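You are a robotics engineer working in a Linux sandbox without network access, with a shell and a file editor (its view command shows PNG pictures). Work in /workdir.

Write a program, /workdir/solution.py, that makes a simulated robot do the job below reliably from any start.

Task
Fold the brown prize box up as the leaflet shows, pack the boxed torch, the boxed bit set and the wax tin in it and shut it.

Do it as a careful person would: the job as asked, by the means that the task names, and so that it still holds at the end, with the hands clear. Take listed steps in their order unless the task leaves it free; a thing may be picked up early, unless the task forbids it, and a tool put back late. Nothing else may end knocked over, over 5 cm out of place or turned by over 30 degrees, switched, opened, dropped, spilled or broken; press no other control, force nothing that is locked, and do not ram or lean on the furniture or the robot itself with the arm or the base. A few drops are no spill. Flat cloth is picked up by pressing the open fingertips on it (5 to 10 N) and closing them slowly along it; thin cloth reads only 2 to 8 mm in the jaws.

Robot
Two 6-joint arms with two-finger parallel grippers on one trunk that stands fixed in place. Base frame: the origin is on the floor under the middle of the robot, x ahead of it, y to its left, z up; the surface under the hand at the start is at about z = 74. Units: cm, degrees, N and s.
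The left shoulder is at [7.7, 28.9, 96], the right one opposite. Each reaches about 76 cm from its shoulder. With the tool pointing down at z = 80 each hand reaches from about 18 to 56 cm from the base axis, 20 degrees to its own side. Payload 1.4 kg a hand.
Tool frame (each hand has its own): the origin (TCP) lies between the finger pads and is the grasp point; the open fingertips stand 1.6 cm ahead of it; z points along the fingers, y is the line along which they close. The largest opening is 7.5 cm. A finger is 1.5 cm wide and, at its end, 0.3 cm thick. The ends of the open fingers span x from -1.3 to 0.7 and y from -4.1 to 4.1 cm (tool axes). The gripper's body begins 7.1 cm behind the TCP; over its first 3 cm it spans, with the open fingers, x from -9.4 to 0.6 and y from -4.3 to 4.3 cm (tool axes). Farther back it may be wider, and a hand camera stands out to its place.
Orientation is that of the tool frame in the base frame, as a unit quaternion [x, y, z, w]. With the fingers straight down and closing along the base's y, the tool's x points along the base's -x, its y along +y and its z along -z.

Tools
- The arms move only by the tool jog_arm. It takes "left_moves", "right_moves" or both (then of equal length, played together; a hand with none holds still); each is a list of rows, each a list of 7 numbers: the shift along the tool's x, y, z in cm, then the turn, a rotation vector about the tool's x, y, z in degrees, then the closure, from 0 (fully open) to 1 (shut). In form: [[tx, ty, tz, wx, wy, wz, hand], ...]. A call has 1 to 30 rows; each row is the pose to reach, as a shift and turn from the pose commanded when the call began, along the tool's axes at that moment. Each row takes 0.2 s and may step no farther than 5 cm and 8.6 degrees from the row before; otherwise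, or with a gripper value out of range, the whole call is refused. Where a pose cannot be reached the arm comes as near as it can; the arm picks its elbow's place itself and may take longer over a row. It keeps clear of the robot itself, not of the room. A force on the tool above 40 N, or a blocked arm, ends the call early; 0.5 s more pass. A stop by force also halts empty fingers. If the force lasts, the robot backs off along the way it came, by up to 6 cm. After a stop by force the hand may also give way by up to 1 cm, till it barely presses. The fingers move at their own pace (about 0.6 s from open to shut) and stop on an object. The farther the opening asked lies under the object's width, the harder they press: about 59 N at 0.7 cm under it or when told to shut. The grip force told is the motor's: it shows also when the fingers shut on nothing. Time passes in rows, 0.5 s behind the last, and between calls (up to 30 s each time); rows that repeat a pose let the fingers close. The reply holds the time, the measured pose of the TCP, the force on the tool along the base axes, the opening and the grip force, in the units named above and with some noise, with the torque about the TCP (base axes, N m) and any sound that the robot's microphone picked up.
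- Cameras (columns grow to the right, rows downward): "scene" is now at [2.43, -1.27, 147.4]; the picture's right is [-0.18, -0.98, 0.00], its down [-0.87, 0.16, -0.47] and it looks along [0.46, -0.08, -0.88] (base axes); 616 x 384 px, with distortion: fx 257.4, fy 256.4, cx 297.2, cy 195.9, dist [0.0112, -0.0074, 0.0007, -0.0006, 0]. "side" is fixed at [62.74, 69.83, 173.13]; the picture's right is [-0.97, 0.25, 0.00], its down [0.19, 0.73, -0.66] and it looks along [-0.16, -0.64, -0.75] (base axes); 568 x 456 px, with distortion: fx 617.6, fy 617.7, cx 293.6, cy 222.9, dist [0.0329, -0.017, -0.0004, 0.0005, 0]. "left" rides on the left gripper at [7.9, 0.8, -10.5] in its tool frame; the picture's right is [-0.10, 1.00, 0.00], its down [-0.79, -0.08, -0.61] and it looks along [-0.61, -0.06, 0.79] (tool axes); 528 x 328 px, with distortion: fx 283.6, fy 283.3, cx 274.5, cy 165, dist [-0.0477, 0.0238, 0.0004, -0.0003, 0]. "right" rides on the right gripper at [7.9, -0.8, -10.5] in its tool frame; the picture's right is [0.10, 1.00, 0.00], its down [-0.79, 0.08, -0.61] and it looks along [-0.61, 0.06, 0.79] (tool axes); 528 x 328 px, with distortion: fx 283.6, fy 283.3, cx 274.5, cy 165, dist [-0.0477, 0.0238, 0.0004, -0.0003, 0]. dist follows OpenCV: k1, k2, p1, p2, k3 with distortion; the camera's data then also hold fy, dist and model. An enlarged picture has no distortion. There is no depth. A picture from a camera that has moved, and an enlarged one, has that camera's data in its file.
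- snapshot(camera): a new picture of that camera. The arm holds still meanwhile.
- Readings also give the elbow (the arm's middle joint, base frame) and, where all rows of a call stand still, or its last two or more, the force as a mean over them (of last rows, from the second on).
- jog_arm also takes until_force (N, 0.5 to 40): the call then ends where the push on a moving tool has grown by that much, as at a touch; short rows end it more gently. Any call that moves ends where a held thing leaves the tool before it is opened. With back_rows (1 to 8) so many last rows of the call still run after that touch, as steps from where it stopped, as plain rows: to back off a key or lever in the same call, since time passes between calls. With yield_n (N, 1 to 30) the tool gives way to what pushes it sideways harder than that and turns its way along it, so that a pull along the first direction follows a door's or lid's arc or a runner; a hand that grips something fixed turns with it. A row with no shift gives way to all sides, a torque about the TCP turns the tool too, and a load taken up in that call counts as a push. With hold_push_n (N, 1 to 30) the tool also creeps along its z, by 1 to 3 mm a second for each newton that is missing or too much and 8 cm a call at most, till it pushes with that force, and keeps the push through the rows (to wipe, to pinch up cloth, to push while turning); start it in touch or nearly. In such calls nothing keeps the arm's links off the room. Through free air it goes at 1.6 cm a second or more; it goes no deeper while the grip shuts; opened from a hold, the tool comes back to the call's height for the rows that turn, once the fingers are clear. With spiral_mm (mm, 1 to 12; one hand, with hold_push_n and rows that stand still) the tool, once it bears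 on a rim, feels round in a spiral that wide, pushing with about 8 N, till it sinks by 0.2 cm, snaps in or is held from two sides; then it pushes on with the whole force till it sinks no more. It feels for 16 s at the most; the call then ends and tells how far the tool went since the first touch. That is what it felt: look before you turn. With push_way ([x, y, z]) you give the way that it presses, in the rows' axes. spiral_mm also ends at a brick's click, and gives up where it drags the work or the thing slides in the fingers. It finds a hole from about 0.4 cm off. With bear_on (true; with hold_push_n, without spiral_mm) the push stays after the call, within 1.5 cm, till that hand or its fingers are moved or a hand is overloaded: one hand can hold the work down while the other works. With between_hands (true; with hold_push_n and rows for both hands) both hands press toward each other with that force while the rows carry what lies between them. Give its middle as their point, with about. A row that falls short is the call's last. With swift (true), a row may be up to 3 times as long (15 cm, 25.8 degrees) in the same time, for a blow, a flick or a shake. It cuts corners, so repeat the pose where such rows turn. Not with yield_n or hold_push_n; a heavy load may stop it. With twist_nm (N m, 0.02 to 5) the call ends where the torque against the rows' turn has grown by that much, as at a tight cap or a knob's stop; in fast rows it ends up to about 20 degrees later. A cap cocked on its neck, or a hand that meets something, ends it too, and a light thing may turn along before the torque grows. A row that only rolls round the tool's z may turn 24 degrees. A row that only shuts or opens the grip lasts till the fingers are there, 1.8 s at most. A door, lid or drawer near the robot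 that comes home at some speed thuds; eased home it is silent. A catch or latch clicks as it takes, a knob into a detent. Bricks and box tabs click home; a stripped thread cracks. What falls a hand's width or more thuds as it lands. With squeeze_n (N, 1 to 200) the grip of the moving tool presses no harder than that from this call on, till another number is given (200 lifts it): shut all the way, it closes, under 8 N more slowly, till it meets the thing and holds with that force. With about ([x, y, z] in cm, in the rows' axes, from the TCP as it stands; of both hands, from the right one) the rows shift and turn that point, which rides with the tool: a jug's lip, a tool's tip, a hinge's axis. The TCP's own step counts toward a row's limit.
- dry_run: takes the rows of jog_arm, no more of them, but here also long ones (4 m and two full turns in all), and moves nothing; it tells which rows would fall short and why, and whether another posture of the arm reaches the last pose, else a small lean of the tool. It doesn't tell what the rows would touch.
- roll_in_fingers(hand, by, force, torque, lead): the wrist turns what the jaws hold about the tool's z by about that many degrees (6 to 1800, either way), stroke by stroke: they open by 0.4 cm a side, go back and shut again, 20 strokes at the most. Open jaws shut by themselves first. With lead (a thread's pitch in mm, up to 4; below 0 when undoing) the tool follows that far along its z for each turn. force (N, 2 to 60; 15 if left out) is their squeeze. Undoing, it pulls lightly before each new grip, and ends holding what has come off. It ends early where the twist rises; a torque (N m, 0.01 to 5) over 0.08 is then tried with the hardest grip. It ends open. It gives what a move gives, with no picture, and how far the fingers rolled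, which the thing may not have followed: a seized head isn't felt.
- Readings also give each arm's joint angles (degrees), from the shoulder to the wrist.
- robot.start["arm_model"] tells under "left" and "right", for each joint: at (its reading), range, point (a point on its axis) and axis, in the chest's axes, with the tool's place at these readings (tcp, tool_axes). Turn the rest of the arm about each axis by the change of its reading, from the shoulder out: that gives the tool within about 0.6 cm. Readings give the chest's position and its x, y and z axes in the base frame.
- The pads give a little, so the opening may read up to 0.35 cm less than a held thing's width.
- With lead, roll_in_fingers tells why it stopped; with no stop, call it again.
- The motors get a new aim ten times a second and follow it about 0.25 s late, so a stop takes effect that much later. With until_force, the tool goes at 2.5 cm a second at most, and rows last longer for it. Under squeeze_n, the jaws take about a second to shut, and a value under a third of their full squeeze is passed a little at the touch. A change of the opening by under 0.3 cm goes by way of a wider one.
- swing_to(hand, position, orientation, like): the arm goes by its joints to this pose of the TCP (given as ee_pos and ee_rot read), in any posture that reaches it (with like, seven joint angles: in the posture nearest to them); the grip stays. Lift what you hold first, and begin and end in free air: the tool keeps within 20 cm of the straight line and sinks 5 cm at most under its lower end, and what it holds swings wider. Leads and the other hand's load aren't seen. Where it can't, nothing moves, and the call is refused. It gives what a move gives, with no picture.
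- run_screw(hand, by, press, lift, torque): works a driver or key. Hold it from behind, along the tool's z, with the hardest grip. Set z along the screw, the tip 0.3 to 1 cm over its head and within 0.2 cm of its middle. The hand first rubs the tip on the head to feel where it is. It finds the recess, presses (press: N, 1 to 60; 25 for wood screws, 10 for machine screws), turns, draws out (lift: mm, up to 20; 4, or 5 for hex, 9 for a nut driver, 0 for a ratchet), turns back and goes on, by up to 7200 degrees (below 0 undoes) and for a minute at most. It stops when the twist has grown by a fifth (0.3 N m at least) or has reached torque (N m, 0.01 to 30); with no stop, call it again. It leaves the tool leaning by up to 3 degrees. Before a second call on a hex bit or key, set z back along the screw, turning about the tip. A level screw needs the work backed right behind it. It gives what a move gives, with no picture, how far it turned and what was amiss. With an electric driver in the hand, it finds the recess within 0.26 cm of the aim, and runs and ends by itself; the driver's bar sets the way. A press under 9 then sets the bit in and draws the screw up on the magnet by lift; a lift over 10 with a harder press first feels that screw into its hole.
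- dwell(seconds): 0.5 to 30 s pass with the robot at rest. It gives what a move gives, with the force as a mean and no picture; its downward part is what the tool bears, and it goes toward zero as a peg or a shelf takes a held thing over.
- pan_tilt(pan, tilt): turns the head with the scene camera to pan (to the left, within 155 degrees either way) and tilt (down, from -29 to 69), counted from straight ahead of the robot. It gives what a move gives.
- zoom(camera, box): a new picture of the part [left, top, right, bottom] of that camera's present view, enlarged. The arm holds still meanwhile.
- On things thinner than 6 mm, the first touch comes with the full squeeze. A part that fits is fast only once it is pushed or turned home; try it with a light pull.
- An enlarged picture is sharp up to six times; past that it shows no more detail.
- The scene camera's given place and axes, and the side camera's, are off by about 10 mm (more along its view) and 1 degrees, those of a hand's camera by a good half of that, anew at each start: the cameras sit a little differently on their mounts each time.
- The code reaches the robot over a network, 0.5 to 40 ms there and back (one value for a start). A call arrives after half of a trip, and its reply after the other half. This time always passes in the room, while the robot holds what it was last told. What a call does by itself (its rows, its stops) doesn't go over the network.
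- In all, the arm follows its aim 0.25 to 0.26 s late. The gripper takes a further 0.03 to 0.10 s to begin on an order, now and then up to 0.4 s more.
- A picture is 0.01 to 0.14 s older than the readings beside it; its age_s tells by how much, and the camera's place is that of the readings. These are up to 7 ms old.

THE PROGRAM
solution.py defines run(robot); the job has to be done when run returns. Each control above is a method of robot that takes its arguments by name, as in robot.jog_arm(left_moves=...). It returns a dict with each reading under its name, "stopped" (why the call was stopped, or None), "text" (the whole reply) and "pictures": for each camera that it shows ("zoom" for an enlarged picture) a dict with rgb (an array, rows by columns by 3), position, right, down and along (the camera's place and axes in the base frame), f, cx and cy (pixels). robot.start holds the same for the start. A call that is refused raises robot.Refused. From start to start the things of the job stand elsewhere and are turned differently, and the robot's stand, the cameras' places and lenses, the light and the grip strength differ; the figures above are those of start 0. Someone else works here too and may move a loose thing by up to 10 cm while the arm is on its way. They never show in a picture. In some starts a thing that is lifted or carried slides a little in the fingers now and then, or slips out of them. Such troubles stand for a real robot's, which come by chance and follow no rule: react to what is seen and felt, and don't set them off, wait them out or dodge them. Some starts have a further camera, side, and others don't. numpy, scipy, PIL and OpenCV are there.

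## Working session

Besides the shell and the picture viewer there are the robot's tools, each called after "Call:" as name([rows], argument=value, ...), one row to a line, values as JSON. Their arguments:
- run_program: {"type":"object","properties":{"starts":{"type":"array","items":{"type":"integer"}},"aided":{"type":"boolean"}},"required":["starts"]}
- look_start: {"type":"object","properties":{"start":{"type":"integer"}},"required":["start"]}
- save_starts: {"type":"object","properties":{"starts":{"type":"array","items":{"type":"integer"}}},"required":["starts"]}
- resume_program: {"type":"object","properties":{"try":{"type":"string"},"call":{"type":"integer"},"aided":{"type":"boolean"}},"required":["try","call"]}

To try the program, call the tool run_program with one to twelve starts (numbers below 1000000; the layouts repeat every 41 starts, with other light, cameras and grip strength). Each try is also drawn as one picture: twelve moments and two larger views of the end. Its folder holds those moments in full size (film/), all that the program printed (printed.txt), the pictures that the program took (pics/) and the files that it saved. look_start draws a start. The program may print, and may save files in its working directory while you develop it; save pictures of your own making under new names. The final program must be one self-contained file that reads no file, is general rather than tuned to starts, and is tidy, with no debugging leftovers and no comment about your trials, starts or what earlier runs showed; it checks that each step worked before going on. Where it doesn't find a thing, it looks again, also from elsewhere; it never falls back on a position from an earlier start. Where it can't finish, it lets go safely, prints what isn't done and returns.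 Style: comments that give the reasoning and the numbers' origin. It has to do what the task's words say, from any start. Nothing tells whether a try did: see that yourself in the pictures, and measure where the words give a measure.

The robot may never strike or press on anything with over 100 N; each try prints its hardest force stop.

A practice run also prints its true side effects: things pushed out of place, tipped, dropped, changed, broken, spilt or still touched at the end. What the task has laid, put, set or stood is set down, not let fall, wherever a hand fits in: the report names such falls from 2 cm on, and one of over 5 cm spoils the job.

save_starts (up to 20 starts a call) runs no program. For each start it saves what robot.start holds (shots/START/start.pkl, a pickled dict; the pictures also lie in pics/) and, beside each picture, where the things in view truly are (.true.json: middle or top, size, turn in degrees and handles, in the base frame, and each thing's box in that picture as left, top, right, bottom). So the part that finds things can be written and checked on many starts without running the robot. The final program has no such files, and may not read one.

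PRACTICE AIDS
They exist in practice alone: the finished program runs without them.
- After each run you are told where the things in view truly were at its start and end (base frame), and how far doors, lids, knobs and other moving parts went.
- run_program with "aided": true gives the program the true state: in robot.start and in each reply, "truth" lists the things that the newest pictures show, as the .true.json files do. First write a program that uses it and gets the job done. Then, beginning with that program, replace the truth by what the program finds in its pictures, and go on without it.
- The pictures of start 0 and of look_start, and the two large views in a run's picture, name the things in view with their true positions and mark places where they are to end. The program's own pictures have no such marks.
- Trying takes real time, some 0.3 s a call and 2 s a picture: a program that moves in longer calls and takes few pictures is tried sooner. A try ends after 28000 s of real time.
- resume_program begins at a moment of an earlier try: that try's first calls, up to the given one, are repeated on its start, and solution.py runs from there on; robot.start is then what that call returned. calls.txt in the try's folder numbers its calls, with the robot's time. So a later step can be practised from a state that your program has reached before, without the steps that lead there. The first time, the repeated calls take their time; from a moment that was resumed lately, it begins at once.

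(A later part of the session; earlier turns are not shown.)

```bash
cd /workdir && cat src/70_fold.py
```

```text
# ------------------------------------------------------------------ folding
# A crease springs back to about 0.58 of the angle that it was held at, so flaps that must stand by
# themselves are folded well past upright.

SET_TIME = 5                    # a fold goes on setting for about this many seconds

SEATED = -3.3                   # at this rock one finger stands on the card and the other on the table

# Scooping a flap up with one finger. Each step gives the flap's angle, how far the fingertip is
# past the edge, and the share of the thrust along the card that lets friction carry the edge.
SCOOP = [(0, 0, 1), (10, 0, 1), (21, 0, 1), (35, 0.2, 0.65), (50, 0.5, 0.4), (70, 1.0, 0.1)]
# Creasing the inner wall in the jaws: the three creases' angles, the opening, and the force (inward,
# upward). Pressing the front wall back spares the middle crease, so that the wall's top stays in line
# with the front wall and later keeps the ears from slipping under the inner wall.
CREASING = [((72, 7, 6), 2, 3, -1.5), ((72, 7, 6), 0, 2, -2), ((90, 7, 6), 0, 2.5, -3), ((62, 13, 38), 0, -3, -4),
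            ((30, 11, 78), 0, -1, -5), ((46, 0, 48), 0, 0, 0), ((46, 0, 47), 3, 0, 0)]
THRUST = 10
GIVE = 0.025
CREASE_TORQUE = 21              # N cm, of one of the long creases

# Rolling a chain of panels over with a fingertip. Each step gives the angle of the first crease,
# that of the further ones together, the hand's rock, its opening, and the force (inward, upward)
# that a crease's 14 N cm asks for there. At first the finger also pushes along the card, so
# that friction carries the edge up. The jaws open to keep the front wall upright from outside
# while the inner wall goes down.
FRONT_RAISE = [(0, 0, -40, 0, 5, 0.5), (35, 0, -40, 0, 6, 2), (55, 0, -40, 0, 5.5, 2.5), (75, 0, -35, 0, 5.5, 1.5),
               (96, 0, -25, 0, 6.5, -1)]
FRONT_ROLL = [(0, 0, -40, 0, 0.5, 0), (70, 66, -42, 1.5, 1.8, -1.5), (78, 75, -44, 1, 1.5, -2.5), (92, 62, -44, 0.01, 3, -1.5),
              (90, 86, -30, 0.2, 0, -12), (89, 105, -22, 0.3, -1, -18), (89, 125, -14, 0.5, -1, -19),
              (90, 145, -8, 0.5, 0, -16), (90, 160, -4, 0.3, 0, -12), (90, 174, 0, 0.01, 0, -8)]
FRONT_ROLL_AGAIN = [FRONT_ROLL[0], (92, 86, -30, 0.01, 4, -1), (90, 105, -22, 0.1, 2.5, -8), *FRONT_ROLL[-4:]]
BACK_ROLL = [(0, 0, -14, 0, 0.5, 0.3), (33, 7, -22, 0, 1, 0.3), (45, 15, -35, 0, 1, 0), (55, 24, -50, 0, 1.3, -0.7),
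             (72, 24, -45, 0, 2, 0), (91, 24, -40, 0, 3, 0)]
LID_ROLL = [(0, 0, -32, 0, 0.5, 0), (62, 10, -42, 0, 1, -0.3), (76, 16, -42, 0, 1.5, 0), (86, 27, -40, 0, 1.8, -0.4),
            (89, 41, -36, 0, 1.6, -1.3)]
RIM_SPOTS = V(*product((-5, 0, 5), [7.0], [4.4]))


class Astride:
    """A hand whose jaws close across a crease. Its inner finger is the one toward the parent
    panel, and `rock` leans the hand that way, which raises the outer finger."""

    def __init__(self, crease, along, facing, tilt):
        self.frame, self.axes = crease @ Pose((0, along, 0)), tool(facing, tilt, 90)
        self.inside = 0         # how far from the crease the inner finger stands

    def pose(self, inner, rock, width):
        return lifted(self.frame @ Pose(inner, RY(rock)) @ Pose((-width / 2, 0, 0), self.axes))

    def hooking(self, outer, rock, width, force=(0, 0, 0)):
        """The stop with the outer fingertip at this place."""
        return stop(self.pose(outer + RY(rock) @ V(width, 0, 0), rock, width), width, self.frame.R @ force)

    def standing(self, rock, width, load=19, asked=None, share=0.0):
        """The stop with the inner finger on the parent panel; `share` of the load is on the outer one."""
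        pose = self.pose((self.inside, 0, CARD / 2 - SINK), rock, width)
        return stop(pose, width if asked is None else asked, self.frame.R @ V(0.17, 0, -1) * load,
                    self.frame @ V(self.inside - share * width, 0, 0))

    def clamping(self, rock, radius, opening=0.0, press=0.0):
        """The stop with the jaws round a flap that leans by `rock`, their tips this far from the crease."""
        return stop(lifted(self.frame @ Pose(R=RY(rock)) @ Pose((0, 0, radius), self.axes)), opening, V(0, 0, -press))


def sprung_back(held):
    return 0.63 * max(held - 11.5, 0)


def ways_astride(crease, places, tilts):
    for hand, along, facing, tilt in product(HANDS, places, (-90, 90), tilts):
        yield hand, Astride(crease, along, facing, tilt), abs(tilt) / 50 + abs(along - places[0]) / 60


def free_edge(card, first, last):
    """The outer corner of the last panel's free edge, seen from the first panel's crease,
    and that panel's slope."""
    frame = card.crease[first].inv() @ card.frame[last]
    return frame @ V(-PANELS[last].length, 0, -CARD / 2), (atan2(frame.R[0, 2], frame.R[0, 0]) + 45) % 360 - 45


def touching(card, name, spot, R, force=0.0, gap=0.0):
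    """The stop at which shut fingers with these axes, their tips at `spot` of a panel, just
    meet its outer face or its edge."""
    frame, panel = card.frame[name], PANELS[name]
    tip = Pose(frame @ spot, R)
    local = (frame.inv() @ tip) @ finger_edges(0)
    over = ((local[:, :2] > panel.low[:2]) & (local[:, :2] < panel.high[:2])).all(1)
    return stop(tip.shifted(-frame.R[:, 2] * (local[over, 2].max() + CARD / 2 + gap)), 0, force * frame.R[:, 2])


def cornering(card, name, way, force=0.0, slack=0.0, press=2.0, rock=None, width=None):
    """The stop with one fingertip on the shut side of the lid and the other on one of its flaps,
    2 cm from the crease. Less `rock` than the way's own lifts that other finger off."""
    *place, full_rock = way
    inside = 2.2 * cos(full_rock) / sin(-full_rock)
    if width is None:
        width = min((inside + CARD / 2 + 2 * cos(card.angles[name]) + slack) / cos(full_rock), FULL_OPENING)
    pose = Astride(card.crease[name] @ Pose(R=RX(180)), *place).pose((inside, 0, CARD / 2), rock or full_rock, width)
    return stop(pose, width, force * card.frame[name].R[:, 2] + press * card.frame["lid"].R[:, 2])


def roll_strokes(card, chain, steps, overlaps, places=(0, -3, 3)):
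    """Ways to take a chain of panels through these steps. The fingertip reaches `overlaps` cm
    past the free edge, which rests on the finger's back until the card is steeper than that."""
    first, *further = chain
    begun, bent = card.angles[first], sum(card.angles[name] for name in further)
    skipped = sum(step[0] < begun + 5 for step in steps[1:])
    steps, overlaps = steps[:1] + steps[1 + skipped:], overlaps[:1] + overlaps[1 + skipped:]
    cards, tips, widths = [], [], []
    for (angle, bend, rock, slack, *_), overlap in zip(steps, overlaps):
        bend = max(bend, bent)
        nearer = np.interp(bend, (50, 105, 140, 180), (0, 8, 24, 58)) if len(further) > 1 else bend
        cards.append(card.bent(dict(zip(chain, (max(angle, begun), nearer, bend - nearer)))))
        edge, slope = free_edge(cards[-1], first, chain[-1])
        slope = max(slope, 101 + rock)          # the finger tapers by 11 degrees
        tips.append(edge + RY(slope) @ V(overlap, 0, 0) - V(0.2 * max(sin(slope), 0), 0, 0))
        widths.append(slack and slack + (CARD / 2 + tips[-1] @ RY(angle)[:, 2]) / sin(angle - rock))
    strokes = []
    for hand, way, cost in ways_astride(card.crease[first], places, range(-40, 41, 10)):
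        stops = [stop(way.pose(tip, rock, width), width, way.frame.R @ V(inward, 0, upward))
                 for tip, width, (_, _, rock, _, inward, upward) in zip(tips, widths, steps)]
        beside = stop(way.pose(tips[0] - V(1.2 + overlaps[0] / 2, 0, 0), steps[0][2], 0), 0)
        strokes.append(Stroke(hand, [up(beside, 5), beside, *stops, up(stops[-1], 5)],
                              [card] * 2 + cards + cards[-1:], cost / 2, way))
    return allowed(strokes, [*chain, "inner wall", "lid flap"])


def front_strokes(card):
    """Ways to roll the front wall. One that has sprung back from an earlier roll is curled so far that
    a push on the inner wall would jam it on the ears; then the outer finger rights the wall first."""
    places, overlaps = (0, -4, 4, -6.3, 6.3), [0.9] * 7 + [1.0, 1.2, 1.2]
    if card.angles["wall top"] + card.angles["inner wall"] < 75:
        return roll_strokes(card, FRONT_CHAIN, FRONT_ROLL, overlaps, places)
    strokes = roll_strokes(card.bent(dict(zip(FRONT_CHAIN, (50, 0, 75)))), FRONT_CHAIN, FRONT_ROLL_AGAIN, overlaps[3:], places)
    angles = min(card.angles["front wall"], 55) - 18, 60, 78, 94, 94
    for stroke in strokes:
        righting = [stroke.detail.hooking(RY(angle) @ V(-3.1, 0, -CARD / 2), -42, width, V(force, 0, 0))
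                    for angle, width, force in zip(angles, (7, 7, 7, 7, 4.2), (0, 1.5, 3.5, 5, 5))]
        stroke.stops[:3] = [stop(righting[0][0] @ Pose((0, 0, -6)), 7), *righting]
        stroke.cards[:3] = [card, card, *[card.bent({"front wall": angle}) for angle in angles[1:]]]
        stroke.shared = len(stroke.stops)
    return strokes


class Folder(Survey):
    def begin_pinned(self, strokes, spots=FLOOR_SPOTS, force=HOLD_FORCE):
        """Choose among strokes, pin the box with the other hand and go to the stroke's start."""
        if not strokes:
            raise NoRoom("no hand can get there")
        cards = [strokes[0].cards[k] for k in np.linspace(0, strokes[0].shared - 1, 5).astype(int)]
        stroke, hold = self.best_pair(strokes, [hold for hand in HANDS for hold in self.holds(hand, cards, spots, force)])
        self.approach({hold.hand: hold.stops[0], stroke.hand: stroke.stops[0]})
        self.pin(hold)
        return stroke, hold

    def lift_stroke(self, name, lifts):
        """Raise a flat flap: the inner finger pins the card, the outer one is squeezed against the
        flap's cut edge, and rocking the hand carries that up by friction. Each lift leaves the
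        edge higher, so the next takes it deeper in the jaws and gets farther."""
        edge, angle = free_edge(self.card, name, name)
        length, inside, strokes = PANELS[name].length, min(7.05 + edge[0], 4.2), []
        for hand, way, cost in ways_astride(self.card.crease[name], (0, -2, 2), (0, -10, 10, -20, 20)):
            way.inside = inside
            stops = [up(way.standing(-3, 7.5), 6), way.standing(-3, 7.5), way.standing(14, 4.4), up(way.standing(8, 7.5), 6)]
            reach = np.linalg.norm(way.frame.p - self.arms[hand].foot)          # the less stretched arm is the stiffer
            strokes.append(Stroke(hand, stops, [self.card] * 4, cost + reach / 200, way))
        stroke = self.best_alone(allowed(strokes, [name, PANELS[name].parent]))
        hand, arm, at = stroke.hand, self.arms[stroke.hand], stroke.detail.standing
        narrow = inside + 0.2
        self.approach({hand: stroke.stops[0]})
        self.go(hand, up(at(SEATED, 7.5), 1.0))
        self.settle(hand, tolerance=0.25)
        for _ in range(lifts + 2):
            # A flat flap offers only 3 mm to hold, so it needs the most squeeze, and a share
            # of the press to keep the outer finger right down on the table.
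            squeeze, press, share = (np.interp(angle, (4, 18), ends) for ends in ((14, 10), (21, 18), (0.35, 0)))
            width = inside + length * cos(angle)
            self.go(hand, at(SEATED, 7.5, 0), at(SEATED, 7.5, 2.5, share=0.5), at(SEATED, width, 2.5, share=0.5),
                    at(SEATED, width, 14, share=share), speed=2.5)
            arm.asked_opening = narrow
            self.go(hand, *[at(SEATED, width - 0.3, load, narrow, share) for load in (14, 14, 14, 16, 18, press)], squeeze_n=5)
            self.note('| sq', hand, name)
            seated = arm.opening - length * cos(angle - SEATED)
            for rock in SEATED, 9 if angle < 4 else 14:
                slant = np.degrees(np.arcsin(min(sin(angle - SEATED) + inside / length * (sin(rock) - sin(SEATED)), 0.9)))
                width = max(seated * cos(rock) + length * cos(slant), narrow)
                self.go(hand, at(rock, width, press, narrow, share * (rock < 0)), speed=1.2, squeeze_n=squeeze)
            self.note(rock, hand, name)
            if arm.opening > max(width - 0.9, narrow + 0.3):          # else the jaws have slid over the edge
                self.wait(SET_TIME / 2)
                angle, lifts = sprung_back(rock + slant), lifts - 1
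            arm.asked_opening = arm.opening
            self.go(hand, at(rock / 2, 7.5, 8), up(at(0, 7.5), 0.8), speed=6, squeeze_n=200)
            if not lifts:
                break
        self.go(hand, stroke.stops[-1])

    def clamp_stroke(self, name, most):
        """Shut the jaws on a flap whose edge is off the table, and lean it over toward `most`.
        The edge sticks on the outer pad while the inner finger slides out along the card and rights it."""
        edge, angle = free_edge(self.card, name, name)
        length, strokes = PANELS[name].length, []
        for (hand, way, cost), first, last in product(ways_astride(self.card.crease[name], (0, -2, 2), range(-30, 31, 15)),
                                                      (-16, -10, -4), range(most - 90, 15, -8)):
            # The inner finger needs room in the fold.
            depth = min((edge[2] + CARD / 2) / cos(first), length - np.interp(last, (35, 60), (0.7, 1.3)))
            tip, slants = edge - RY(first) @ V(0, 0, depth), np.linspace(min(angle - first, 80), 90, 5)
            over = way.hooking(tip - V(0.8, 0, 0), first, 2.4 - edge[0])
            closing = [way.hooking(tip + RY(first + slant - angle) @ edge - edge, first,
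                                   (depth * cos(slant) + CARD) / sin(slant), V(0, 0, -4)) for slant in slants]
            leaning = [way.clamping(rock, length - depth, 0, 4) for rock in np.linspace(first, last, 5)]
            stops = [up(over, 5), over, *closing, *leaning, *[way.clamping(0, length - depth, wide) for wide in (0, 4)],
                     way.clamping(0, length + 2.5, 4)]
            strokes.append(Stroke(hand, stops, [self.card] * len(stops),
                                  cost / 2 + (most - 90 - last) / 40 + max(45 - angle + first, 0) / 60))
        stroke = self.best_alone(allowed(strokes, [name, PANELS[name].parent]))
        hand = stroke.hand
        self.approach({hand: stroke.stops[0]})
        self.go(hand, stroke.stops[1], stroke.stops[1])
        self.go(hand, *stroke.stops[2:8], speed=2)
        self.note(self.arms[hand].opening, hand, name)
        self.go(hand, *stroke.stops[8:-3], speed=4)
        self.wait(SET_TIME - 1)
        self.note(self.arms[hand].opening, hand, name)
        self.go(hand, *stroke.stops[-3:], speed=6)

    def crease_strokes(self):
        edge, _ = free_edge(self.card, "front wall", "inner wall")
        begun, low = self.card.angles["front wall"], edge[2] < 1.3
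        steps = [(begun, 0, np.interp(edge[2], (1.2, 2.5), (1, 0.3)))] + [step for step in SCOOP if step[0] > begun + 3]
        cards = [self.card.bent({"front wall": angle}) for angle, *_ in steps]
        later = [self.card.bent(dict(zip(FRONT_CHAIN, angles))) for angles, *_ in CREASING]
< truncated lines 235-333 >
...V(*FLOOR_SPOTS, *RIM_SPOTS, *product((-5, 0, 5), (-18, 14.5), [CARD]))
        spots = spots[self.card.distance(self.card.pose @ spots, ["floor", "lid", "wall top", "inner wall"]) < 0.3]
        stroke, hold = self.begin_pinned(strokes, spots)
        self.go(stroke.hand, *stroke.stops[1:3], stroke.stops[2], *stroke.stops[3:-3], speed=6)
        self.wait(SET_TIME - 1)
        self.note('held', stroke.hand, name, PANELS[name].parent)
        self.go(stroke.hand, *stroke.stops[-3:-1], *stroke.stops[-2:], speed=7)
        self.unpin(hold)

    def raise_stroke(self):
        stroke, hold = self.begin_pinned(roll_strokes(self.card, FRONT_CHAIN[:2], FRONT_RAISE, [0.9] * len(FRONT_RAISE)))
        self.go(stroke.hand, stroke.stops[1])
        self.go(stroke.hand, *stroke.stops[2:-1], speed=4)
        self.wait(SET_TIME - 1)
        self.peek()
        self.go(stroke.hand, up(stroke.stops[-3], 0), up(stroke.stops[-3], 7))
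        self.unpin(hold)

    def front_stroke(self):
        """Roll the front wall over the ears with one hand. Then the other presses on its top while
        the first pinches the double wall, until the tabs click into their slots."""
        strokes = front_strokes(self.card)
        rolled, presses = strokes[0].cards[-1].bent({name: 88 for name in ROLLED if name not in FRONT_CHAIN}), []
        for hand in HANDS:
            for press in self.holds(hand, [rolled], V((-7.2, 7.2, 4.75), (7.2, 7.2, 4.75)), V(0, 0, -28)):
                _, across, slant = abs(self.card.pose.R.T @ press.stops[1][0].R[:, 0])
                press.add_cost(0.2 * (1 - across) + 0.4 * slant)        # the fingertips should lie across the narrow top
                presses.append(press)
        touched, ends = [*FRONT_CHAIN, "near front ear", "far front ear"], []
        for stroke in allowed(strokes, touched):
            self.rate(stroke)
        for pinch in (up(stroke.stops[-2], 0) for stroke in strokes if stroke.hand == "left"):
            # Having rolled the wall, the hand may lean another way to make room for the other.
            if leading := [stroke for stroke in strokes if stroke.score > -np.inf and (stroke.stops[-2][0].gap(pinch[0]) < V(1, 85)).all()]:
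                best = max(leading, key=lambda stroke: stroke.score)
                lean = best.stops[-2][0].gap(pinch[0])[1]
                ends.append(Stroke(best.hand, [pinch, pinch, up(pinch, 8)], [rolled] * 3, 1 - best.score + lean / 300,
                                   [stroke for stroke in leading if stroke.hand == best.hand], shared=2))
        end, press = self.best_pair(allowed(ends, touched), allowed(presses, touched))
        hand, pinch = end.hand, end.stops[0][0]
        if self.card.rolled:
            self.approach({hand: up(stop(pinch, 3.5), 6)})
            self.go(hand, pinch)
        else:
            along = (self.card.pose.inv() @ pinch.p)[0]
            stroke, hold = self.begin_pinned(end.detail, FLOOR_SPOTS[abs(FLOOR_SPOTS[:, 0] - along) < 4.6])
            self.clicked = False
            self.roll_over(stroke)
            self.go(hand, end.stops[0])
            self.card = rolled
            self.unpin(hold)
        self.lock_tabs(hand, pinch, press)

    def roll_over(self, stroke):
        hand, extra = stroke.hand, 0
        self.go(hand, stroke.stops[1])
        self.settle(hand)
        self.go(hand, *stroke.stops[2:-7], speed=3)
        self.note('', hand, *FRONT_CHAIN, 'near front ear')
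        # The ears spring up under the wall's top; press on until the fingertip is as low as it should be.
        for pose, opening, push in stroke.stops[-7:-1]:
            for _ in range(6):
                self.go(hand, (pose, opening, push - V(0, 0, extra, 0, 0, 0)), speed=3)
                high = self.arms[hand].tip.p[2] - pose.p[2] + GIVE * (extra - push[2])
                extra = np.clip(extra + 4 * (high - 0.3), 0, 9)
                if high < 0.45:
                    break
            self.note(int(extra), hand, *FRONT_CHAIN, 'near front ear', 'near side')

    def lock_tabs(self, hand, pinch, press):
        presser, across, landed = self.arms[press.hand], self.card.pose.R[:, 1], False
        self.travel({press.hand: press.stops[0]})
        for narrowest in 0.8, 0.8, 0.7, 0.9, 0.8, 0.7, 0.6:
            if not landed:          # the wall is where the pinching jaws hold it
                top = press.stops[1][0].shifted((self.arms[hand].tip.p - pinch.p) @ across * across), *press.stops[1][1:]
                self.go(press.hand, up(top, 1.2))
                self.settle(press.hand)
                self.go(press.hand, up(top, 0), up(top, 0), speed=4)
            self.go(press.hand, top)
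            self.go(hand, *[stop(pinch, narrowest)] * 2, speed=0.3)
            self.note(narrowest, hand, *FRONT_CHAIN)
            self.go(hand, *[stop(pinch, 1.3)] * 2)
            if self.clicked:
                break
            # The presser starts afresh if it has slid off the narrow top, or the tabs may have gone past their slots.
            landed = abs(self.card.pose.R.T @ (presser.tip.p - top[0].p))[1:].max() < 0.6 and narrowest != 0.7
            if not landed:
                self.withdraw(press.hand, max(top[0].p[2] + 1.5 - presser.tip.p[2], 0), 0)
        self.go(hand, *[stop(pinch, 2.5)] * 2)
        self.unpin(press)
        self.rest(press.hand)
        wide = 2.5 if self.clicked else FULL_OPENING         # a wall that springs back must not wedge in the jaws
        self.go(hand, stop(pinch, wide), stop(pinch, wide), up(stop(pinch, wide), 8))

    def lid_lift(self):
        """Lift the lid by a wing, so that it springs back to lie clear of the table."""
        angles = np.linspace((self.card.angles["back wall"], self.card.angles["lid"]), (50, 6), 5)
        cards = [self.card.bent({"back wall": wall, "lid": lid}) for wall, lid in angles]
        turns, strokes = angles.sum(1) - angles[0].sum(), []
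        for hand, side, facing, tilt, place in product(HANDS, SIDES, (-90, 90), (-30, -20, -10, 0), (-22, -19)):
            wing = side + " wing"
            spot = PANELS[wing].flat.inv() @ V(9.5 * SIDES[side], place, CARD / 2)
            stops = [stop(Pose(card.frame[wing] @ spot, card.pose.R @ tool(facing, tilt + 0.85 * turn, 90)), 3.5)
                     for card, turn in zip(cards, turns)]
            strokes.append(Stroke(hand, [stop(stops[0][0] @ Pose((0, 0, -6)), 3.5), *stops], [cards[0], *cards]))
        stroke, hold = self.begin_pinned(allowed(strokes, ["lid", "near wing", "far wing"]))
        hand, poses = stroke.hand, [place[0] for place in stroke.stops[1:]]
        self.go(hand, stroke.stops[1], stroke.stops[1], *[stop(poses[0], 0)] * 3, *poses[1:], speed=7, squeeze_n=20)
        self.wait(SET_TIME - 1)
        self.peek()
        self.go(hand, poses[3], poses[2], stop(poses[2], 3.5), poses[2], poses[2] @ Pose((0, 0, -6)), squeeze_n=200)
        self.card = cards[2]
        self.unpin(hold)

    def back_stroke(self):
        stroke, hold = self.begin_pinned(roll_strokes(self.card, BACK_CHAIN, BACK_ROLL, [1.5, 1.5, 2.5] + [10.5] * 3))
        for place in stroke.stops[1:-1]:
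            self.go(stroke.hand, place, speed=6)
            self.note('', stroke.hand, *BACK_CHAIN)
        self.wait(SET_TIME - 1)
        self.peek()
        eased = stroke.stops[-4][0]             # ease the lid back to where it stands by itself
        self.go(stroke.hand, stroke.stops[-3], stop(eased), eased.shifted(self.card.pose.R @ V(0, -3, 0)), speed=6)
        self.card = self.card.bent({"back wall": sprung_back(90), "lid": sprung_back(25)})
        self.unpin(hold)

    def pushes(self, hand, name, spot, cards, forces):
        """Ways to bring shut fingers up to a panel's outer face and push on it through these states."""
        strokes = []
        for R, cost in self.attitudes(hand, cards[0].frame[name] @ spot):
            beside = touching(cards[0], name, spot, R, gap=1.2)
            stops = [touching(card, name, spot, R, force) for card, force in zip(cards, forces)]
            standoff = np.linalg.norm(stops[1][0].p - cards[1].frame[name] @ spot)
            strokes.append(Stroke(hand, [stop(beside[0] @ Pose((0, 0, -2)), 0), beside, *stops], cards[:1] * 2 + cards,
                                  cost + standoff / 3))
        return allowed(strokes, [name, "lid"])

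    def together(self, right, left, speed=3):
        self.run({"right": self.line("right", [right], speed), "left": self.line("left", [left], speed)})

    def shut_stroke(self):
        if self.card.lid_turn < 137:        # beyond that the wings are inside already
            self.tuck_wings()
            self.wary = False
        self.tuck_flap()

    def tuck_wings(self):
        """The wings spring out too far to pass the sides. So the right hand brings the lid over,
        reaches round its edge with one finger, and the two hands squeeze both wings in at once."""
        cards = [self.card.bent({"back wall": 89, "lid": lid, **dict.fromkeys(WINGS if wings else (), wings)})
                 for lid, wings in ((41, 0), (41, 94), (64, 94))]
        forces, grips = (0, 2.5, 2), []
        for way in product([0], (-90, 90), range(-30, 31, 10), (-24, -30)):
            turning = [cornering(cards[0], "near wing", way, slack=1.1, rock=rock, width=width)
                       for rock, width in ((5, 0), (5, None), (None, None))]
            stops = [cornering(card, "near wing", way, force) for card, force in zip(cards, forces)]
            grips.append(Stroke("right", turning + stops, cards[:1] * 3 + cards, abs(way[2]) / 100, way))
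        grip, push = self.best_pair(allowed(grips, ["lid", "near wing", "near side"]),
                                    self.pushes("left", "far wing", V(-2, 0, 0), cards, forces))
        along = (self.card.crease["lid"].inv() @ grip.stops[0][0].p)[1]
        strokes = roll_strokes(self.card, BACK_CHAIN, LID_ROLL, [3] + [7.3] * (len(LID_ROLL) - 1), places=[along])
        for stroke in strokes:
            stroke.stops[-1] = grip.stops[0]
        stroke, hold = self.begin_pinned([stroke for stroke in strokes if stroke.hand == "right"], RIM_SPOTS,
                                         self.card.pose.R @ V(0, -3, -12))
        for place in stroke.stops[1:] + grip.stops[1:3]:
            self.go("right", place, speed=5)
            self.note('', "right", *BACK_CHAIN, *WINGS)
        self.card = cards[0]
        self.go("left", up(hold.stops[-2], 0), hold.stops[-2][0] @ Pose((0, 0, -3)))
        self.travel({"left": push.stops[0]})
        for pair in zip(grip.stops[2:], push.stops[1:]):
            self.together(*pair)
            self.peek(w=26)
        self.card = cards[-1].bent(dict.fromkeys(WINGS, 87))
        freed = [cornering(self.card, "near wing", grip.detail, slack=1.5, rock=rock, width=width)
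                 for rock, width in ((None, None), (5, None), (5, 0))]
        self.together(freed[0], push.stops[0])
        self.go("right", *freed[1:], touching(self.card, "lid", V(-7.1, along, 0), stroke.stops[-3][0].R, 2), speed=5)

    def tuck_flap(self):
        """The left hand takes the lid over and bends its flap in, while the right one backs the box."""
        cards = [self.card, *[self.card.bent({"back wall": 89, "lid": lid, "lid flap": flap})
                              for lid, flap in ((67, 108), (83, 104))]]
        shut, forces, grips = cards[-1].bent({"lid": 91, "lid flap": 90}), (0, 2.2, 1.8), []
        for way in product((0, -3, 3), (-90, 90), range(-30, 31, 15), (-25, -35, -45)):
            over = cornering(self.card, "lid flap", way, slack=1.5, press=0)
            stops = [cornering(card, "lid flap", way, force) for card, force in zip(cards, forces)]
            pressing = [cornering(card, "lid flap", way, slack=1, rock=rock, press=press)
                        for card, rock, press in ((cards[-1], None, 3), (cards[-1], 5, 3), (shut, 5, 6))]
            grips.append(Stroke("left", [up(over, 4), over, *stops, *pressing, up(pressing[-1], 5)],
                                cards[:1] * 2 + cards + cards[-1:] * 2 + [shut] * 2,
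                                abs(way[0]) / 30 + abs(way[2]) / 100 - (way[3] + 25) / 100, way, shared=3))
        touched = ["lid", "lid flap", *FRONT_CHAIN]
        holding = self.arms["right"].target
        still = Stroke("right", [stop(holding, 0)] * 2, [self.card] * 2)
        grip, _ = self.best_pair(allowed(grips, touched), allowed([still], ["lid"]))
        along = (self.card.frame["back wall"].inv() @ grip.stops[1][0].p)[1]
        fence, _ = self.best_pair(self.pushes("right", "back wall", V(-3, along, 0), cards, forces),
                                  allowed([Stroke("left", grip.stops, grip.cards)], touched))
        self.approach({"left": grip.stops[0]})
        self.go("left", grip.stops[1], speed=5)
        self.go("right", holding @ Pose((0, 0, -4)))
        self.travel({"right": fence.stops[0]})
        for pair in zip(fence.stops[1:] + [fence.stops[2]], grip.stops[1:]):
            self.together(*pair)
            self.peek(w=26)
        self.go("left", *grip.stops[-3:-1], speed=3)
        self.go("right", fence.stops[1], fence.stops[0])
        self.wait(SET_TIME)
        self.peek(w=26)
        self.go("left", up(grip.stops[-2], 0), grip.stops[-1], speed=3)
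        self.card = shut

    def drag(self, goal):
        """Slide the blank to a new pose under a fingertip of each hand."""
        cards = [Card(self.card.pose.toward(goal, share), self.card.angles) for share in (0, 0.1, 0.5, 1)]
        left, right = self.best_pair(self.holds("left", cards, FLOOR_SPOTS[1::2], V(0, 0, -7)),
                                     self.holds("right", cards, V((0, -19, CARD), (4, -15, CARD)), V(0, 0, -7)))
        self.approach({hold.hand: hold.stops[0] for hold in (left, right)})
        self.pin(left, right)
        self.run({hold.hand: self.line(hold.hand, hold.stops[2:-1], 6) for hold in (left, right)})
        self.card = cards[-1]
        self.unpin(left, right)

    def slide(self, goal):
        """Once the sides stand fast, one hand can take the box by a side and slide it to a new pose."""
        cards = [Card(self.card.pose.toward(goal, share), self.card.angles) for share in (0, 0, 0.5, 1, 1)]
        strokes = []
        for side in "near side", "far side":
            for hand, way, cost in ways_astride(self.card.crease[side], (0, -3, 3), range(-30, 31, 15)):
                grip = self.card.pose.inv() @ way.clamping(0, 2.9)[0]
                stops = [up(stop(card.pose @ grip, 2), height) for card, height in zip(cards, (4.5, 0, 0, 0, 4.5))]
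                strokes += allowed([Stroke(hand, stops, cards, cost)], [side])
        stroke = self.best_alone(strokes)
        hand, (above, first, middle, last, away) = stroke.hand, stroke.stops
        self.approach({hand: above})
        self.go(hand, first, stop(first[0], 0), first[0], middle[0], last[0], last[0], last, last, away, speed=7)
        self.card = cards[-1]
```

```bash
cd /workdir && sed -n 228,345p src/70_fold.py
```

```text
    def crease_strokes(self):
        edge, _ = free_edge(self.card, "front wall", "inner wall")
        begun, low = self.card.angles["front wall"], edge[2] < 1.3
        steps = [(begun, 0, np.interp(edge[2], (1.2, 2.5), (1, 0.3)))] + [step for step in SCOOP if step[0] > begun + 3]
        cards = [self.card.bent({"front wall": angle}) for angle, *_ in steps]
        later = [self.card.bent(dict(zip(FRONT_CHAIN, angles))) for angles, *_ in CREASING]
        crease, strokes = self.card.crease["front wall"], []
        # Only an upright finger reaches right down the 3 mm edge of a flat card.
        seats = product(((-4, 7.5), (-7, 5)), (0, -10, 10)) if low else product([(-25, 3)], (0, -15, 15))
        for hand, along, facing, ((lean, wide), first), last in product(HANDS, (0, -2, 2), (-90, 90), seats, range(-30, 31, 15)):
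            stops = []
            for angle, past, share in steps:
                way = Astride(crease, along, facing, np.interp(angle, (35, 70), (first, last)))
                rock = np.interp(angle, (10, 50), (lean, -5))
                past, turn = max(past, min((edge[2] + CARD / 2) / cos(rock), 1.5)), RY(angle - begun)
                tip = turn @ edge + RY(max(angle, 90 + rock)) @ V(past, 0, 0)
                touch = tip if angle > 90 + rock else turn @ edge
                lever = np.cross(V(0, 1, 0), touch) / (touch @ touch) * min((angle - begun) / 15, 1)
                force = CREASE_TORQUE * lever - min(share, steps[0][2]) * THRUST * unit(touch)
                if angle > 30:
                    force[2] = min(force[2], -2.5)
                if not stops:           # the fingertip slides up to the edge on the table
                    tip, press = tip - V(0, 0, 0.2 * low), V(3.5, 0, -4.5) * low
                    beside = way.hooking(tip - V(0.9, 0, 0), rock, wide, press * V(0, 0, 0.7))
                    stops, force = [up(beside, 5), beside, way.hooking(tip, rock, wide, press)], force + press
                stops.append(way.hooking(tip, rock, np.interp(angle, (22, 70), (wide, min(wide, 3.5))), force))
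            for card, (_, width, inward, upward) in zip(later, CREASING):
                end, slope = free_edge(card, "front wall", "inner wall")
                stops.append(way.hooking(end + RY(slope) @ V(2.0, 0, 0), slope - 90, width, V(inward, 0, upward)))
            strokes.append(Stroke(hand, [*stops, up(stops[-1], 5)], [self.card] * 3 + cards + later + later[-1:],
                                  abs(first) / 40 + abs(last) / 100 + abs(along) / 120 + abs(lean + 4) / 100 * low))
        return allowed(strokes, ["floor", *FRONT_CHAIN])

    def crease_stroke(self):
        """Scoop the front wall up by the inner wall's edge, then take that in the jaws and crease it."""
        inward = self.card.crease["front wall"].R[:, 0]
        # The pin stands in line with the thrust, or the box would turn, and on the floor, or that would tip up.
        stroke, hold = self.begin_pinned(self.crease_strokes(), V(*product((-4.5, -2, 0, 2, 4.5), [-6.2], [CARD])),
                                         V(0, 0, -20) - 0.5 * THRUST * inward)
        hand, stops = stroke.hand, stroke.stops
        self.go(hand, up(stops[1], 1))
        self.settle(hand, tolerance=0.2)

        def carried_to(place):
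            self.go(hand, place, speed=2)
            self.note('|', hand, *FRONT_CHAIN)
            return (self.arms[hand].tip.p - place[0].p) @ inward < 1.8      # a finger that has lost the edge runs on

        # The fingertip holds on the cut edge only for a small lift. That leaves the edge
        # a little off the table, so that it comes to lie on the finger's pad the next time.
        on_pad = self.card.angles["front wall"] > 8
        for _ in range(6):
            self.go(hand, *stops[1:4], speed=3)
            if all(map(carried_to, stops[4:6])):
                if not on_pad:
                    on_pad = True
                    self.wait(SET_TIME / 2)
                    self.go(hand, stops[4], stops[3], stops[2], speed=3)
                    continue
                if carried_to(stops[6]):
                    break
            self.go(hand, up(stops[5], 1), up(stops[1], 2.5))
        else:
            raise Trouble("the finger did not catch the inner wall")
        self.go(hand, *stops[7:-5], speed=3)
        self.note('', hand, *FRONT_CHAIN)
        self.wait(SET_TIME - 2)
        self.go(hand, *stops[-5:-3], speed=3)
        self.wait(SET_TIME - 1)
        self.note('', hand, *FRONT_CHAIN)
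        self.go(hand, *stops[-3:], speed=5)
        self.unpin(hold)

    def ear_turns(self, name, most):
        """Ways to turn an ear in with the jaws loosely round it. They also keep its side from tipping
        inward, which would jam the ear's corner on the card below. A wrist that can't go all the way
        may stop once the ear will stay half turned."""
        side, angles = PANELS[name].parent, self.card.angles
        strokes, tilts = [], (0, -18, 18, -36, 36)
        for end, cost in (most, 0), (105, 0.45):
            turns = V(*np.linspace(angles[name], end, 7), sprung_back(end) + 10)
            cards = [self.card.bent({name: turn, side: max(angles[side], 84)}) for turn in turns]
            upright = Pose((-3.4, 0, 0), RX(-90 * np.sign(cards[0].frame[name].R[2, 1]))) @ Pose((0, 0, -0.2))
            for hand, facing, first, last in product(HANDS, (0, 180), tilts, tilts):
                sweep = [stop(card.frame[name] @ upright @ Pose(R=tool(facing, np.interp(turn, (0, end), (first, last)))), 0.45)
                         for card, turn in zip(cards, turns)]
                before, after = stop(sweep[0][0], 3), stop(sweep[-1][0], 2.4)
                strokes.append(Stroke(hand, [up(before, 3.5), before, *sweep, after, up(after, 4)],
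                                      [self.card] * 2 + cards + cards[-1:] * 2, cost + (abs(first) + abs(last)) / 300))
        return allowed(strokes, [name])

    def ear_pushes(self, name, most):
        """Ways to push a half-turned ear on with shut fingers."""
        turns = *np.linspace(self.card.angles[name], most, 6), sprung_back(most)
        cards, spot = [self.card.bent({name: turn}) for turn in turns], V(-3.4, 0, 0)
        strokes = [stroke for hand in HANDS for stroke in self.pushes(hand, name, spot, cards, (0, 2, 2, 2, 2, 2, 0))]
        for stroke in strokes:
            after = touching(cards[-1], name, spot, stroke.stops[-1][0].R, gap=0.8)
            stroke.stops = [up(stroke.stops[1], 4), *stroke.stops[1:], after, up(after, 4)]
            stroke.cards += cards[-1:] * 2
        return strokes

    def ear_stroke(self, name, most):
        strokes = (self.ear_turns if self.card.angles[name] < 45 else self.ear_pushes)(name, most)
        spots = V(*FLOOR_SPOTS, *RIM_SPOTS, *product((-5, 0, 5), (-18, 14.5), [CARD]))
        spots = spots[self.card.distance(self.card.pose @ spots, ["floor", "lid", "wall top", "inner wall"]) < 0.3]
        stroke, hold = self.begin_pinned(strokes, spots)
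        self.go(stroke.hand, *stroke.stops[1:3], stroke.stops[2], *stroke.stops[3:-3], speed=6)
        self.wait(SET_TIME - 1)
        self.note('held', stroke.hand, name, PANELS[name].parent)
        self.go(stroke.hand, *stroke.stops[-3:-1], *stroke.stops[-2:], speed=7)
        self.unpin(hold)

    def raise_stroke(self):
        stroke, hold = self.begin_pinned(roll_strokes(self.card, FRONT_CHAIN[:2], FRONT_RAISE, [0.9] * len(FRONT_RAISE)))
        self.go(stroke.hand, stroke.stops[1])
        self.go(stroke.hand, *stroke.stops[2:-1], speed=4)
```

```bash
cd /workdir && cat src/80_pack.py src/90_job.py
```

```text
# ------------------------------------------------------------------ packing

ZONE_GRID = np.array([(x, y, 1.0) for x in np.linspace(-5.6, 5.6, 17) for y in np.linspace(-5, 3.6, 14)])
CARRY = 5.8             # clears the walls, which are 4.4 cm high


def item_grip(item, turn, tilt, rock):
    """The fingertips' pose in an item's frame: astride its middle, 0.6 cm above its underside."""
    R = RZ(turn) @ RX(rock) @ tool(0, tilt)
    x, y, _ = R @ V(0.4, 0, 0.8)          # from the middle of the pads' contact to the tips
    return lifted(Pose((x, y, 0.6 - item.size[2] / 2 + item.size[1] / 2 * abs(sin(rock))), R))


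class Packer(Folder):
    def places_for(self, item):
        """Poses on the box's floor that leave room for the items still outside."""
        others = [thing for thing in self.items if thing is not item]
        inside = [thing.at(self.card.pose.inv() @ thing.pose) for thing in others if thing.packed]
        waiting = [min(thing.radius, thing.size[0] / 2) + 0.2 for thing in others if not thing.packed]
        free = np.min([zone_gap(ZONE_GRID)] + [thing.distance(ZONE_GRID) for thing in inside], 0)
        places = []
        for spot, yaw in product(ZONE_GRID[free > item.size[1] / 2], range(0, 360, 15)):
            laid = item.at(Pose((*spot[:2], CARD + item.size[2] / 2), RZ(yaw)))
            if zone_gap(laid.pose @ item.rim).min() < 0 or any(
                    min(thing.distance(laid.pose @ item.rim).min(), laid.distance(thing.pose @ thing.rim).min()) < 0.9
                    for thing in inside):
                continue
            spots = [ZONE_GRID[np.minimum(free, laid.distance(ZONE_GRID) - 0.5) > radius] for radius in waiting]
            if all(map(len, spots)) and (len(spots) < 2 or cdist(*spots).max() > sum(waiting)):
                places.append(self.card.pose @ laid.pose)
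        if not places:
            raise Trouble("there is no room in the box for the " + item.name)
        return places

    def carry_stroke(self, item, places):
        wide, picks = item.size[1] + 2.2, []
        for hand, turn, tilt, rock in product(HANDS, range(0, 360, 30 if item.round else 180),
                                              (0, -15, 15, -30, 30, 42), (0, -12, 12, -24, 24)):
            if item.size[1] * abs(sin(rock)) > item.size[2] - 0.9:      # the higher finger would miss its side
                continue
            down = stop(item.pose @ item_grip(item, turn, tilt, rock), wide)
            picks.append(Stroke(hand, [up(down, CARRY), down], [self.card] * 2, abs(tilt) / 100 + abs(rock) / 40, (turn, tilt)))
        for pick in allowed(picks, [item.name]):
            self.rate(pick)
        picks = sorted((pick for pick in picks if pick.joints), key=lambda pick: -pick.score)
        chance, strokes = np.random.default_rng(0), []
        for pick, _ in product(picks[:24], range(60)):
            place, rock = places[chance.integers(len(places))], chance.choice((0, 0, -10, 10))
            first = stop(item.pose @ item_grip(item, *pick.detail, 0), 0)
            last = stop(place @ item_grip(item, *pick.detail, rock), item.size[1] + 0.8)
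            # The hand turns the way round that its roll joint allows.
            change = np.subtract(*(self.arms[pick.hand].joints_for(end[0]) for end in (last, first)))
            turn = change[0] - change[5] + wrap(place.yaw - item.pose.yaw - change[0] + change[5])
            way = [up(stop(Pose(first[0].p + share * (last[0].p - first[0].p), RZ(share * turn) @ first[0].R), item.size[1]),
                      CARRY) for share in (0.25, 0.5, 0.75)]
            strokes.append(Stroke(pick.hand, [*pick.stops, *way, up(last, CARRY), last], [self.card] * 7,
                                  pick.cost + abs(rock) / 40, first))
        return self.best_alone(allowed(strokes, [item.name, "floor"]))

    def pack_stroke(self, item):
        stroke = self.carry_stroke(item, self.places_for(item))
        hand, arm = stroke.hand, self.arms[stroke.hand]
        above, down, *way, over, last = stroke.stops
        self.approach({hand: above})
        seen = search_item(self.hand_view(hand), item, self.card, item.pose.p)
        if self.wary and not (seen and item.distance(seen @ item.rim).max() < 1.2):
            raise Moved("the %s has been moved" % item.name)
        down = down[0].shifted(np.clip((seen or item.pose).p - item.pose.p, -0.8, 0.8))
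        self.go(hand, down, down, speed=8)
        self.go(hand, *[stop(down, 0)] * 4, squeeze_n=30)
        self.note_grip(item, seen, arm)
        if arm.opening < 1.5:
            raise Trouble("the fingers missed the " + item.name)
        self.go(hand, up(stroke.detail, CARRY), *[place[0] for place in way], over[0], speed=14, carrying=True)
        self.peek(cam=hand)
        self.go(hand, last[0].shifted(V(0, 0, -0.2)), speed=6)
        arm.asked_opening = arm.opening
        self.go(hand, last, last, last, over, squeeze_n=200)


# ------------------------------------------------------------------ the job

MOST_TRIES = 6
# Poses of the box (x, y, turn) to choose from, and those at which both arms have the most room
# before and after the front wall is rolled.
BOX_POSES = V(*product(np.arange(26, 50, 1.5), np.arange(-22, -1, 1.5), range(-24, 29, 4)))
HANDIEST = {False: V(38, -10, -3), True: V(35.5, -7, 14)}


def carried(points, poses, back=False):
    """Points of the box frame as they lie with the box at each of these poses, or the other way round."""
    flat, origins, turns = points[:, :2] @ (1, 1j), poses[:, :2] @ (1, 1j), np.exp(1j * np.radians(poses[:, 2]))
    flat = (flat[:, None] - origins) / turns if back else flat[:, None] * turns + origins
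    return np.stack([flat.real, flat.imag, 0 * flat.real], -1)


class Job(Packer):
    def __init__(self, robot):
        super().__init__(robot)
        self.tries = Counter()

    def awkwardness(self, poses):
        """A cost for having the box at each of these poses."""
        card, shape = self.card, Card(Pose(), self.card.angles)
        # The table must lie under the fingers that pin the floor and that lift the near flaps.
        supported = [(-7, -4, 0), (-7, 3, 0)]
        supported += [(-13.5, 0, 0)] * int(card.angles["near side"] < 45)
        supported += [(-12.5, -19, 0)] * int(card.rolled and card.angles["near wing"] < 45)
        overhang = -(self.table_edge.inv() @ carried(V(*supported), poses))[..., 0].min(0)
        leaflet = -(self.leaflet.inv() @ carried(shape.corners, poses))[..., 0].max(0)
        items = np.full(len(poses), 9.0)
        for item, share in product([item for item in self.items if not item.packed], (0.5, 1)):
            rim = item.pose @ np.linspace(item.rim, np.roll(item.rim, 1, 0), 16 // len(item.rim), False).reshape(-1, 3)
            rim = carried(rim, share * poses + (1 - share) * V(*card.pose.p[:2], card.pose.yaw), back=True)
            gaps = shape.distance(rim.reshape(-1, 3), ["floor", *ROLLED]).reshape(rim.shape[:2])
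            if not card.rolled:         # a finger has to get in before the inner wall's edge
                gaps = np.minimum(gaps, np.linalg.norm(rim - V(0, 17.5, 0), axis=2) - 1.2)
            items = np.minimum(items, gaps.min(0) + 2 * (1 - share))
        lacks = V(overhang / 0.6, (5.5 - leaflet) / 2, (2.5 - leaflet) / 0.3, (1.8 - items) / 0.3)
        return (((poses - HANDIEST[card.rolled]) / V(4, 4, 8)) ** 2).sum(1) + (np.maximum(lacks, 0) ** 2).sum(0)

    def better_pose(self, do, cramped):
        """The handiest pose of the box at which a rehearsal finds a way to do the step, if that
        is worth the move or the arms are too cramped where it now lies."""
        real = self.card
        *costs, present = self.awkwardness(np.vstack([BOX_POSES, V(*real.pose.p[:2], real.pose.yaw)]))
        failed = [real.pose] if cramped else []
        try:
            for k in np.argsort(costs):
                if len(failed) > 12 or (costs[k] > present - 2 and not cramped):
                    break
                pose = on_table(*BOX_POSES[k])
                if not any((pose.gap(tried) < V(2.5, 7)).all() for tried in failed):
                    self.card, self.rehearsing = Card(pose, real.angles), True
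                    with suppress(Trouble):
                        do()
                    failed.append(pose)
        except Ready:
            return self.card.pose
        finally:
            self.card, self.rehearsing = real, False
        return None

    def let_go(self):
        """From wherever a stroke broke off: stop pressing, free the fingers and lift them clear."""
        for hand, arm in sorted(self.arms.items(), key=lambda pair: -pair[1].push[2]):      # the pinning hand last
            if arm.tip.p[2] < TABLE + 20:
                self.withdraw(hand, 7, min(arm.opening + 1.5, FULL_OPENING))

    def flap_step(self, name, most):
        """Lift a flap until the jaws can take it, then bend it over."""
        angle, extra = self.card.angles[name], 5 * self.tries["bend the " + name]
        if name.endswith(" ear"):
            return "bend the " + name, {name: 85}, lambda: self.ear_stroke(name, most)
        # Low angles are hard to see, and those of the far flaps read too small.
        doubt = 2 * max(self.tries["lift the " + name] - self.tries["bend the " + name], 0)
        doubt += min(angle, 4) * name.startswith("far")
        if lifts := sum(int(angle + doubt < least) for least in ((4, 9, 16) if "side" in name else (5, 16))):
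            return "lift the " + name, {name: 24}, lambda: self.lift_stroke(name, lifts)
        return "bend the " + name, {name: 77}, lambda: self.clamp_stroke(name, min(most + extra, 150))

    def next_step(self):
        """The first thing on the leaflet that is still to do: its name, the angles that it
        should leave, and how to do it."""
        card, angles = self.card, self.card.angles

        def short(name, enough):
            return angles[name] < enough - 4 * self.tries["bend the " + name]

        if not card.rolled:
            for side in SIDES:
                if short(side + " side", 70) and angles[side + " front ear"] < 25:
                    return self.flap_step(side + " side", 144)
            for name in "near front ear", "far front ear":
                if short(name, 72):
                    return self.flap_step(name, 147)
            if angles["wall top"] + angles["inner wall"] < 25:
                return "crease the inner wall", dict(zip(FRONT_CHAIN, (46, 4, 46))), self.crease_stroke
            if angles["front wall"] < 36:
                return "raise the front wall", {"front wall": 52}, self.raise_stroke
            return "roll the front wall", ROLLED, self.front_stroke
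        if not self.clicked and self.tries["lock the tabs"] < 2:
            return "lock the tabs", dict(zip(FRONT_CHAIN, (52, 20, 70))), self.front_stroke
        for name in "near back ear", "far back ear":
            # An ear that stands short of about 80 degrees wedges the back wall down.
            if short(name, 77 + 4 * self.tries["lift the lid"] if card.lid_turn < 13 else 64) and card.lid_turn < 80:
                return self.flap_step(name, 150)
        if card.lid_turn < 13:
            for name, most, enough in ("near wing", 135, 62), ("far wing", 135, 62), ("lid flap", 150, 70):
                if short(name, enough):
                    return self.flap_step(name, most)
            return "lift the lid", {"back wall": 18, "lid": 4}, self.lid_lift
        if card.lid_turn < 40:
            return "raise the back wall", {"back wall": 48, "lid": 7, "near back ear": 86, "far back ear": 86}, self.back_stroke
        for item in self.items:
            if card.lid_turn < 80 and not item.packed:
                return "pack the " + item.name, {}, lambda: self.pack_stroke(item)
        if card.lid_turn < 175 or min(angles[name] for name in (*WINGS, "lid flap")) < 50:
            return "shut the lid", SHUT, self.shut_stroke
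        return None

    def attempt(self, do, outcome):
        """Do a step and see what came of it. Returns the trouble that it ran into, if any."""
        before, trouble = self.card, None
        try:
            do()
            self.card = self.card.bent(outcome)
        except (Trouble, self.robot.Refused) as error:
            trouble = error
            self.note_trouble(error)
            self.let_go()
        self.wary = not isinstance(trouble, Moved)          # a false alarm must not come again and again
        self.observe(self.card.bent(outcome), before)
        return trouble

    def work(self):
        trouble, rounds = None, Counter()
        while step := self.next_step():
            what, outcome, do = step
            if self.tries[what] >= MOST_TRIES or rounds[what] >= 2 * MOST_TRIES:
                raise Trouble("could not " + what + (": %s" % trouble if trouble else ""))
            self.variety, self.demand = min(0.15 * self.tries[what], 0.4), 0 if rounds[what] < 2 else -2
            if goal := self.better_pose(do, isinstance(trouble, NoRoom)):
                self.note_step("move to", goal)
                self.attempt(lambda: (self.slide if self.card.rolled else self.drag)(goal), {})
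            self.note_step(what)
            trouble = self.attempt(do, outcome)
            rounds[what] += 1
            self.tries[what] += not isinstance(trouble, (NoRoom, Moved))        # these come before anything is touched


def run(robot):
    job = Job(robot)
    try:
        job.survey()
        job.work()
        if not job.clicked:
            print("Not sure: the front wall stands, but its tabs were not heard to click.")
    except (Trouble, robot.Refused) as trouble:
        with suppress(Trouble, robot.Refused):
            job.let_go()
        print("Not done, the box is not folded, packed and shut: %s." % trouble)
```

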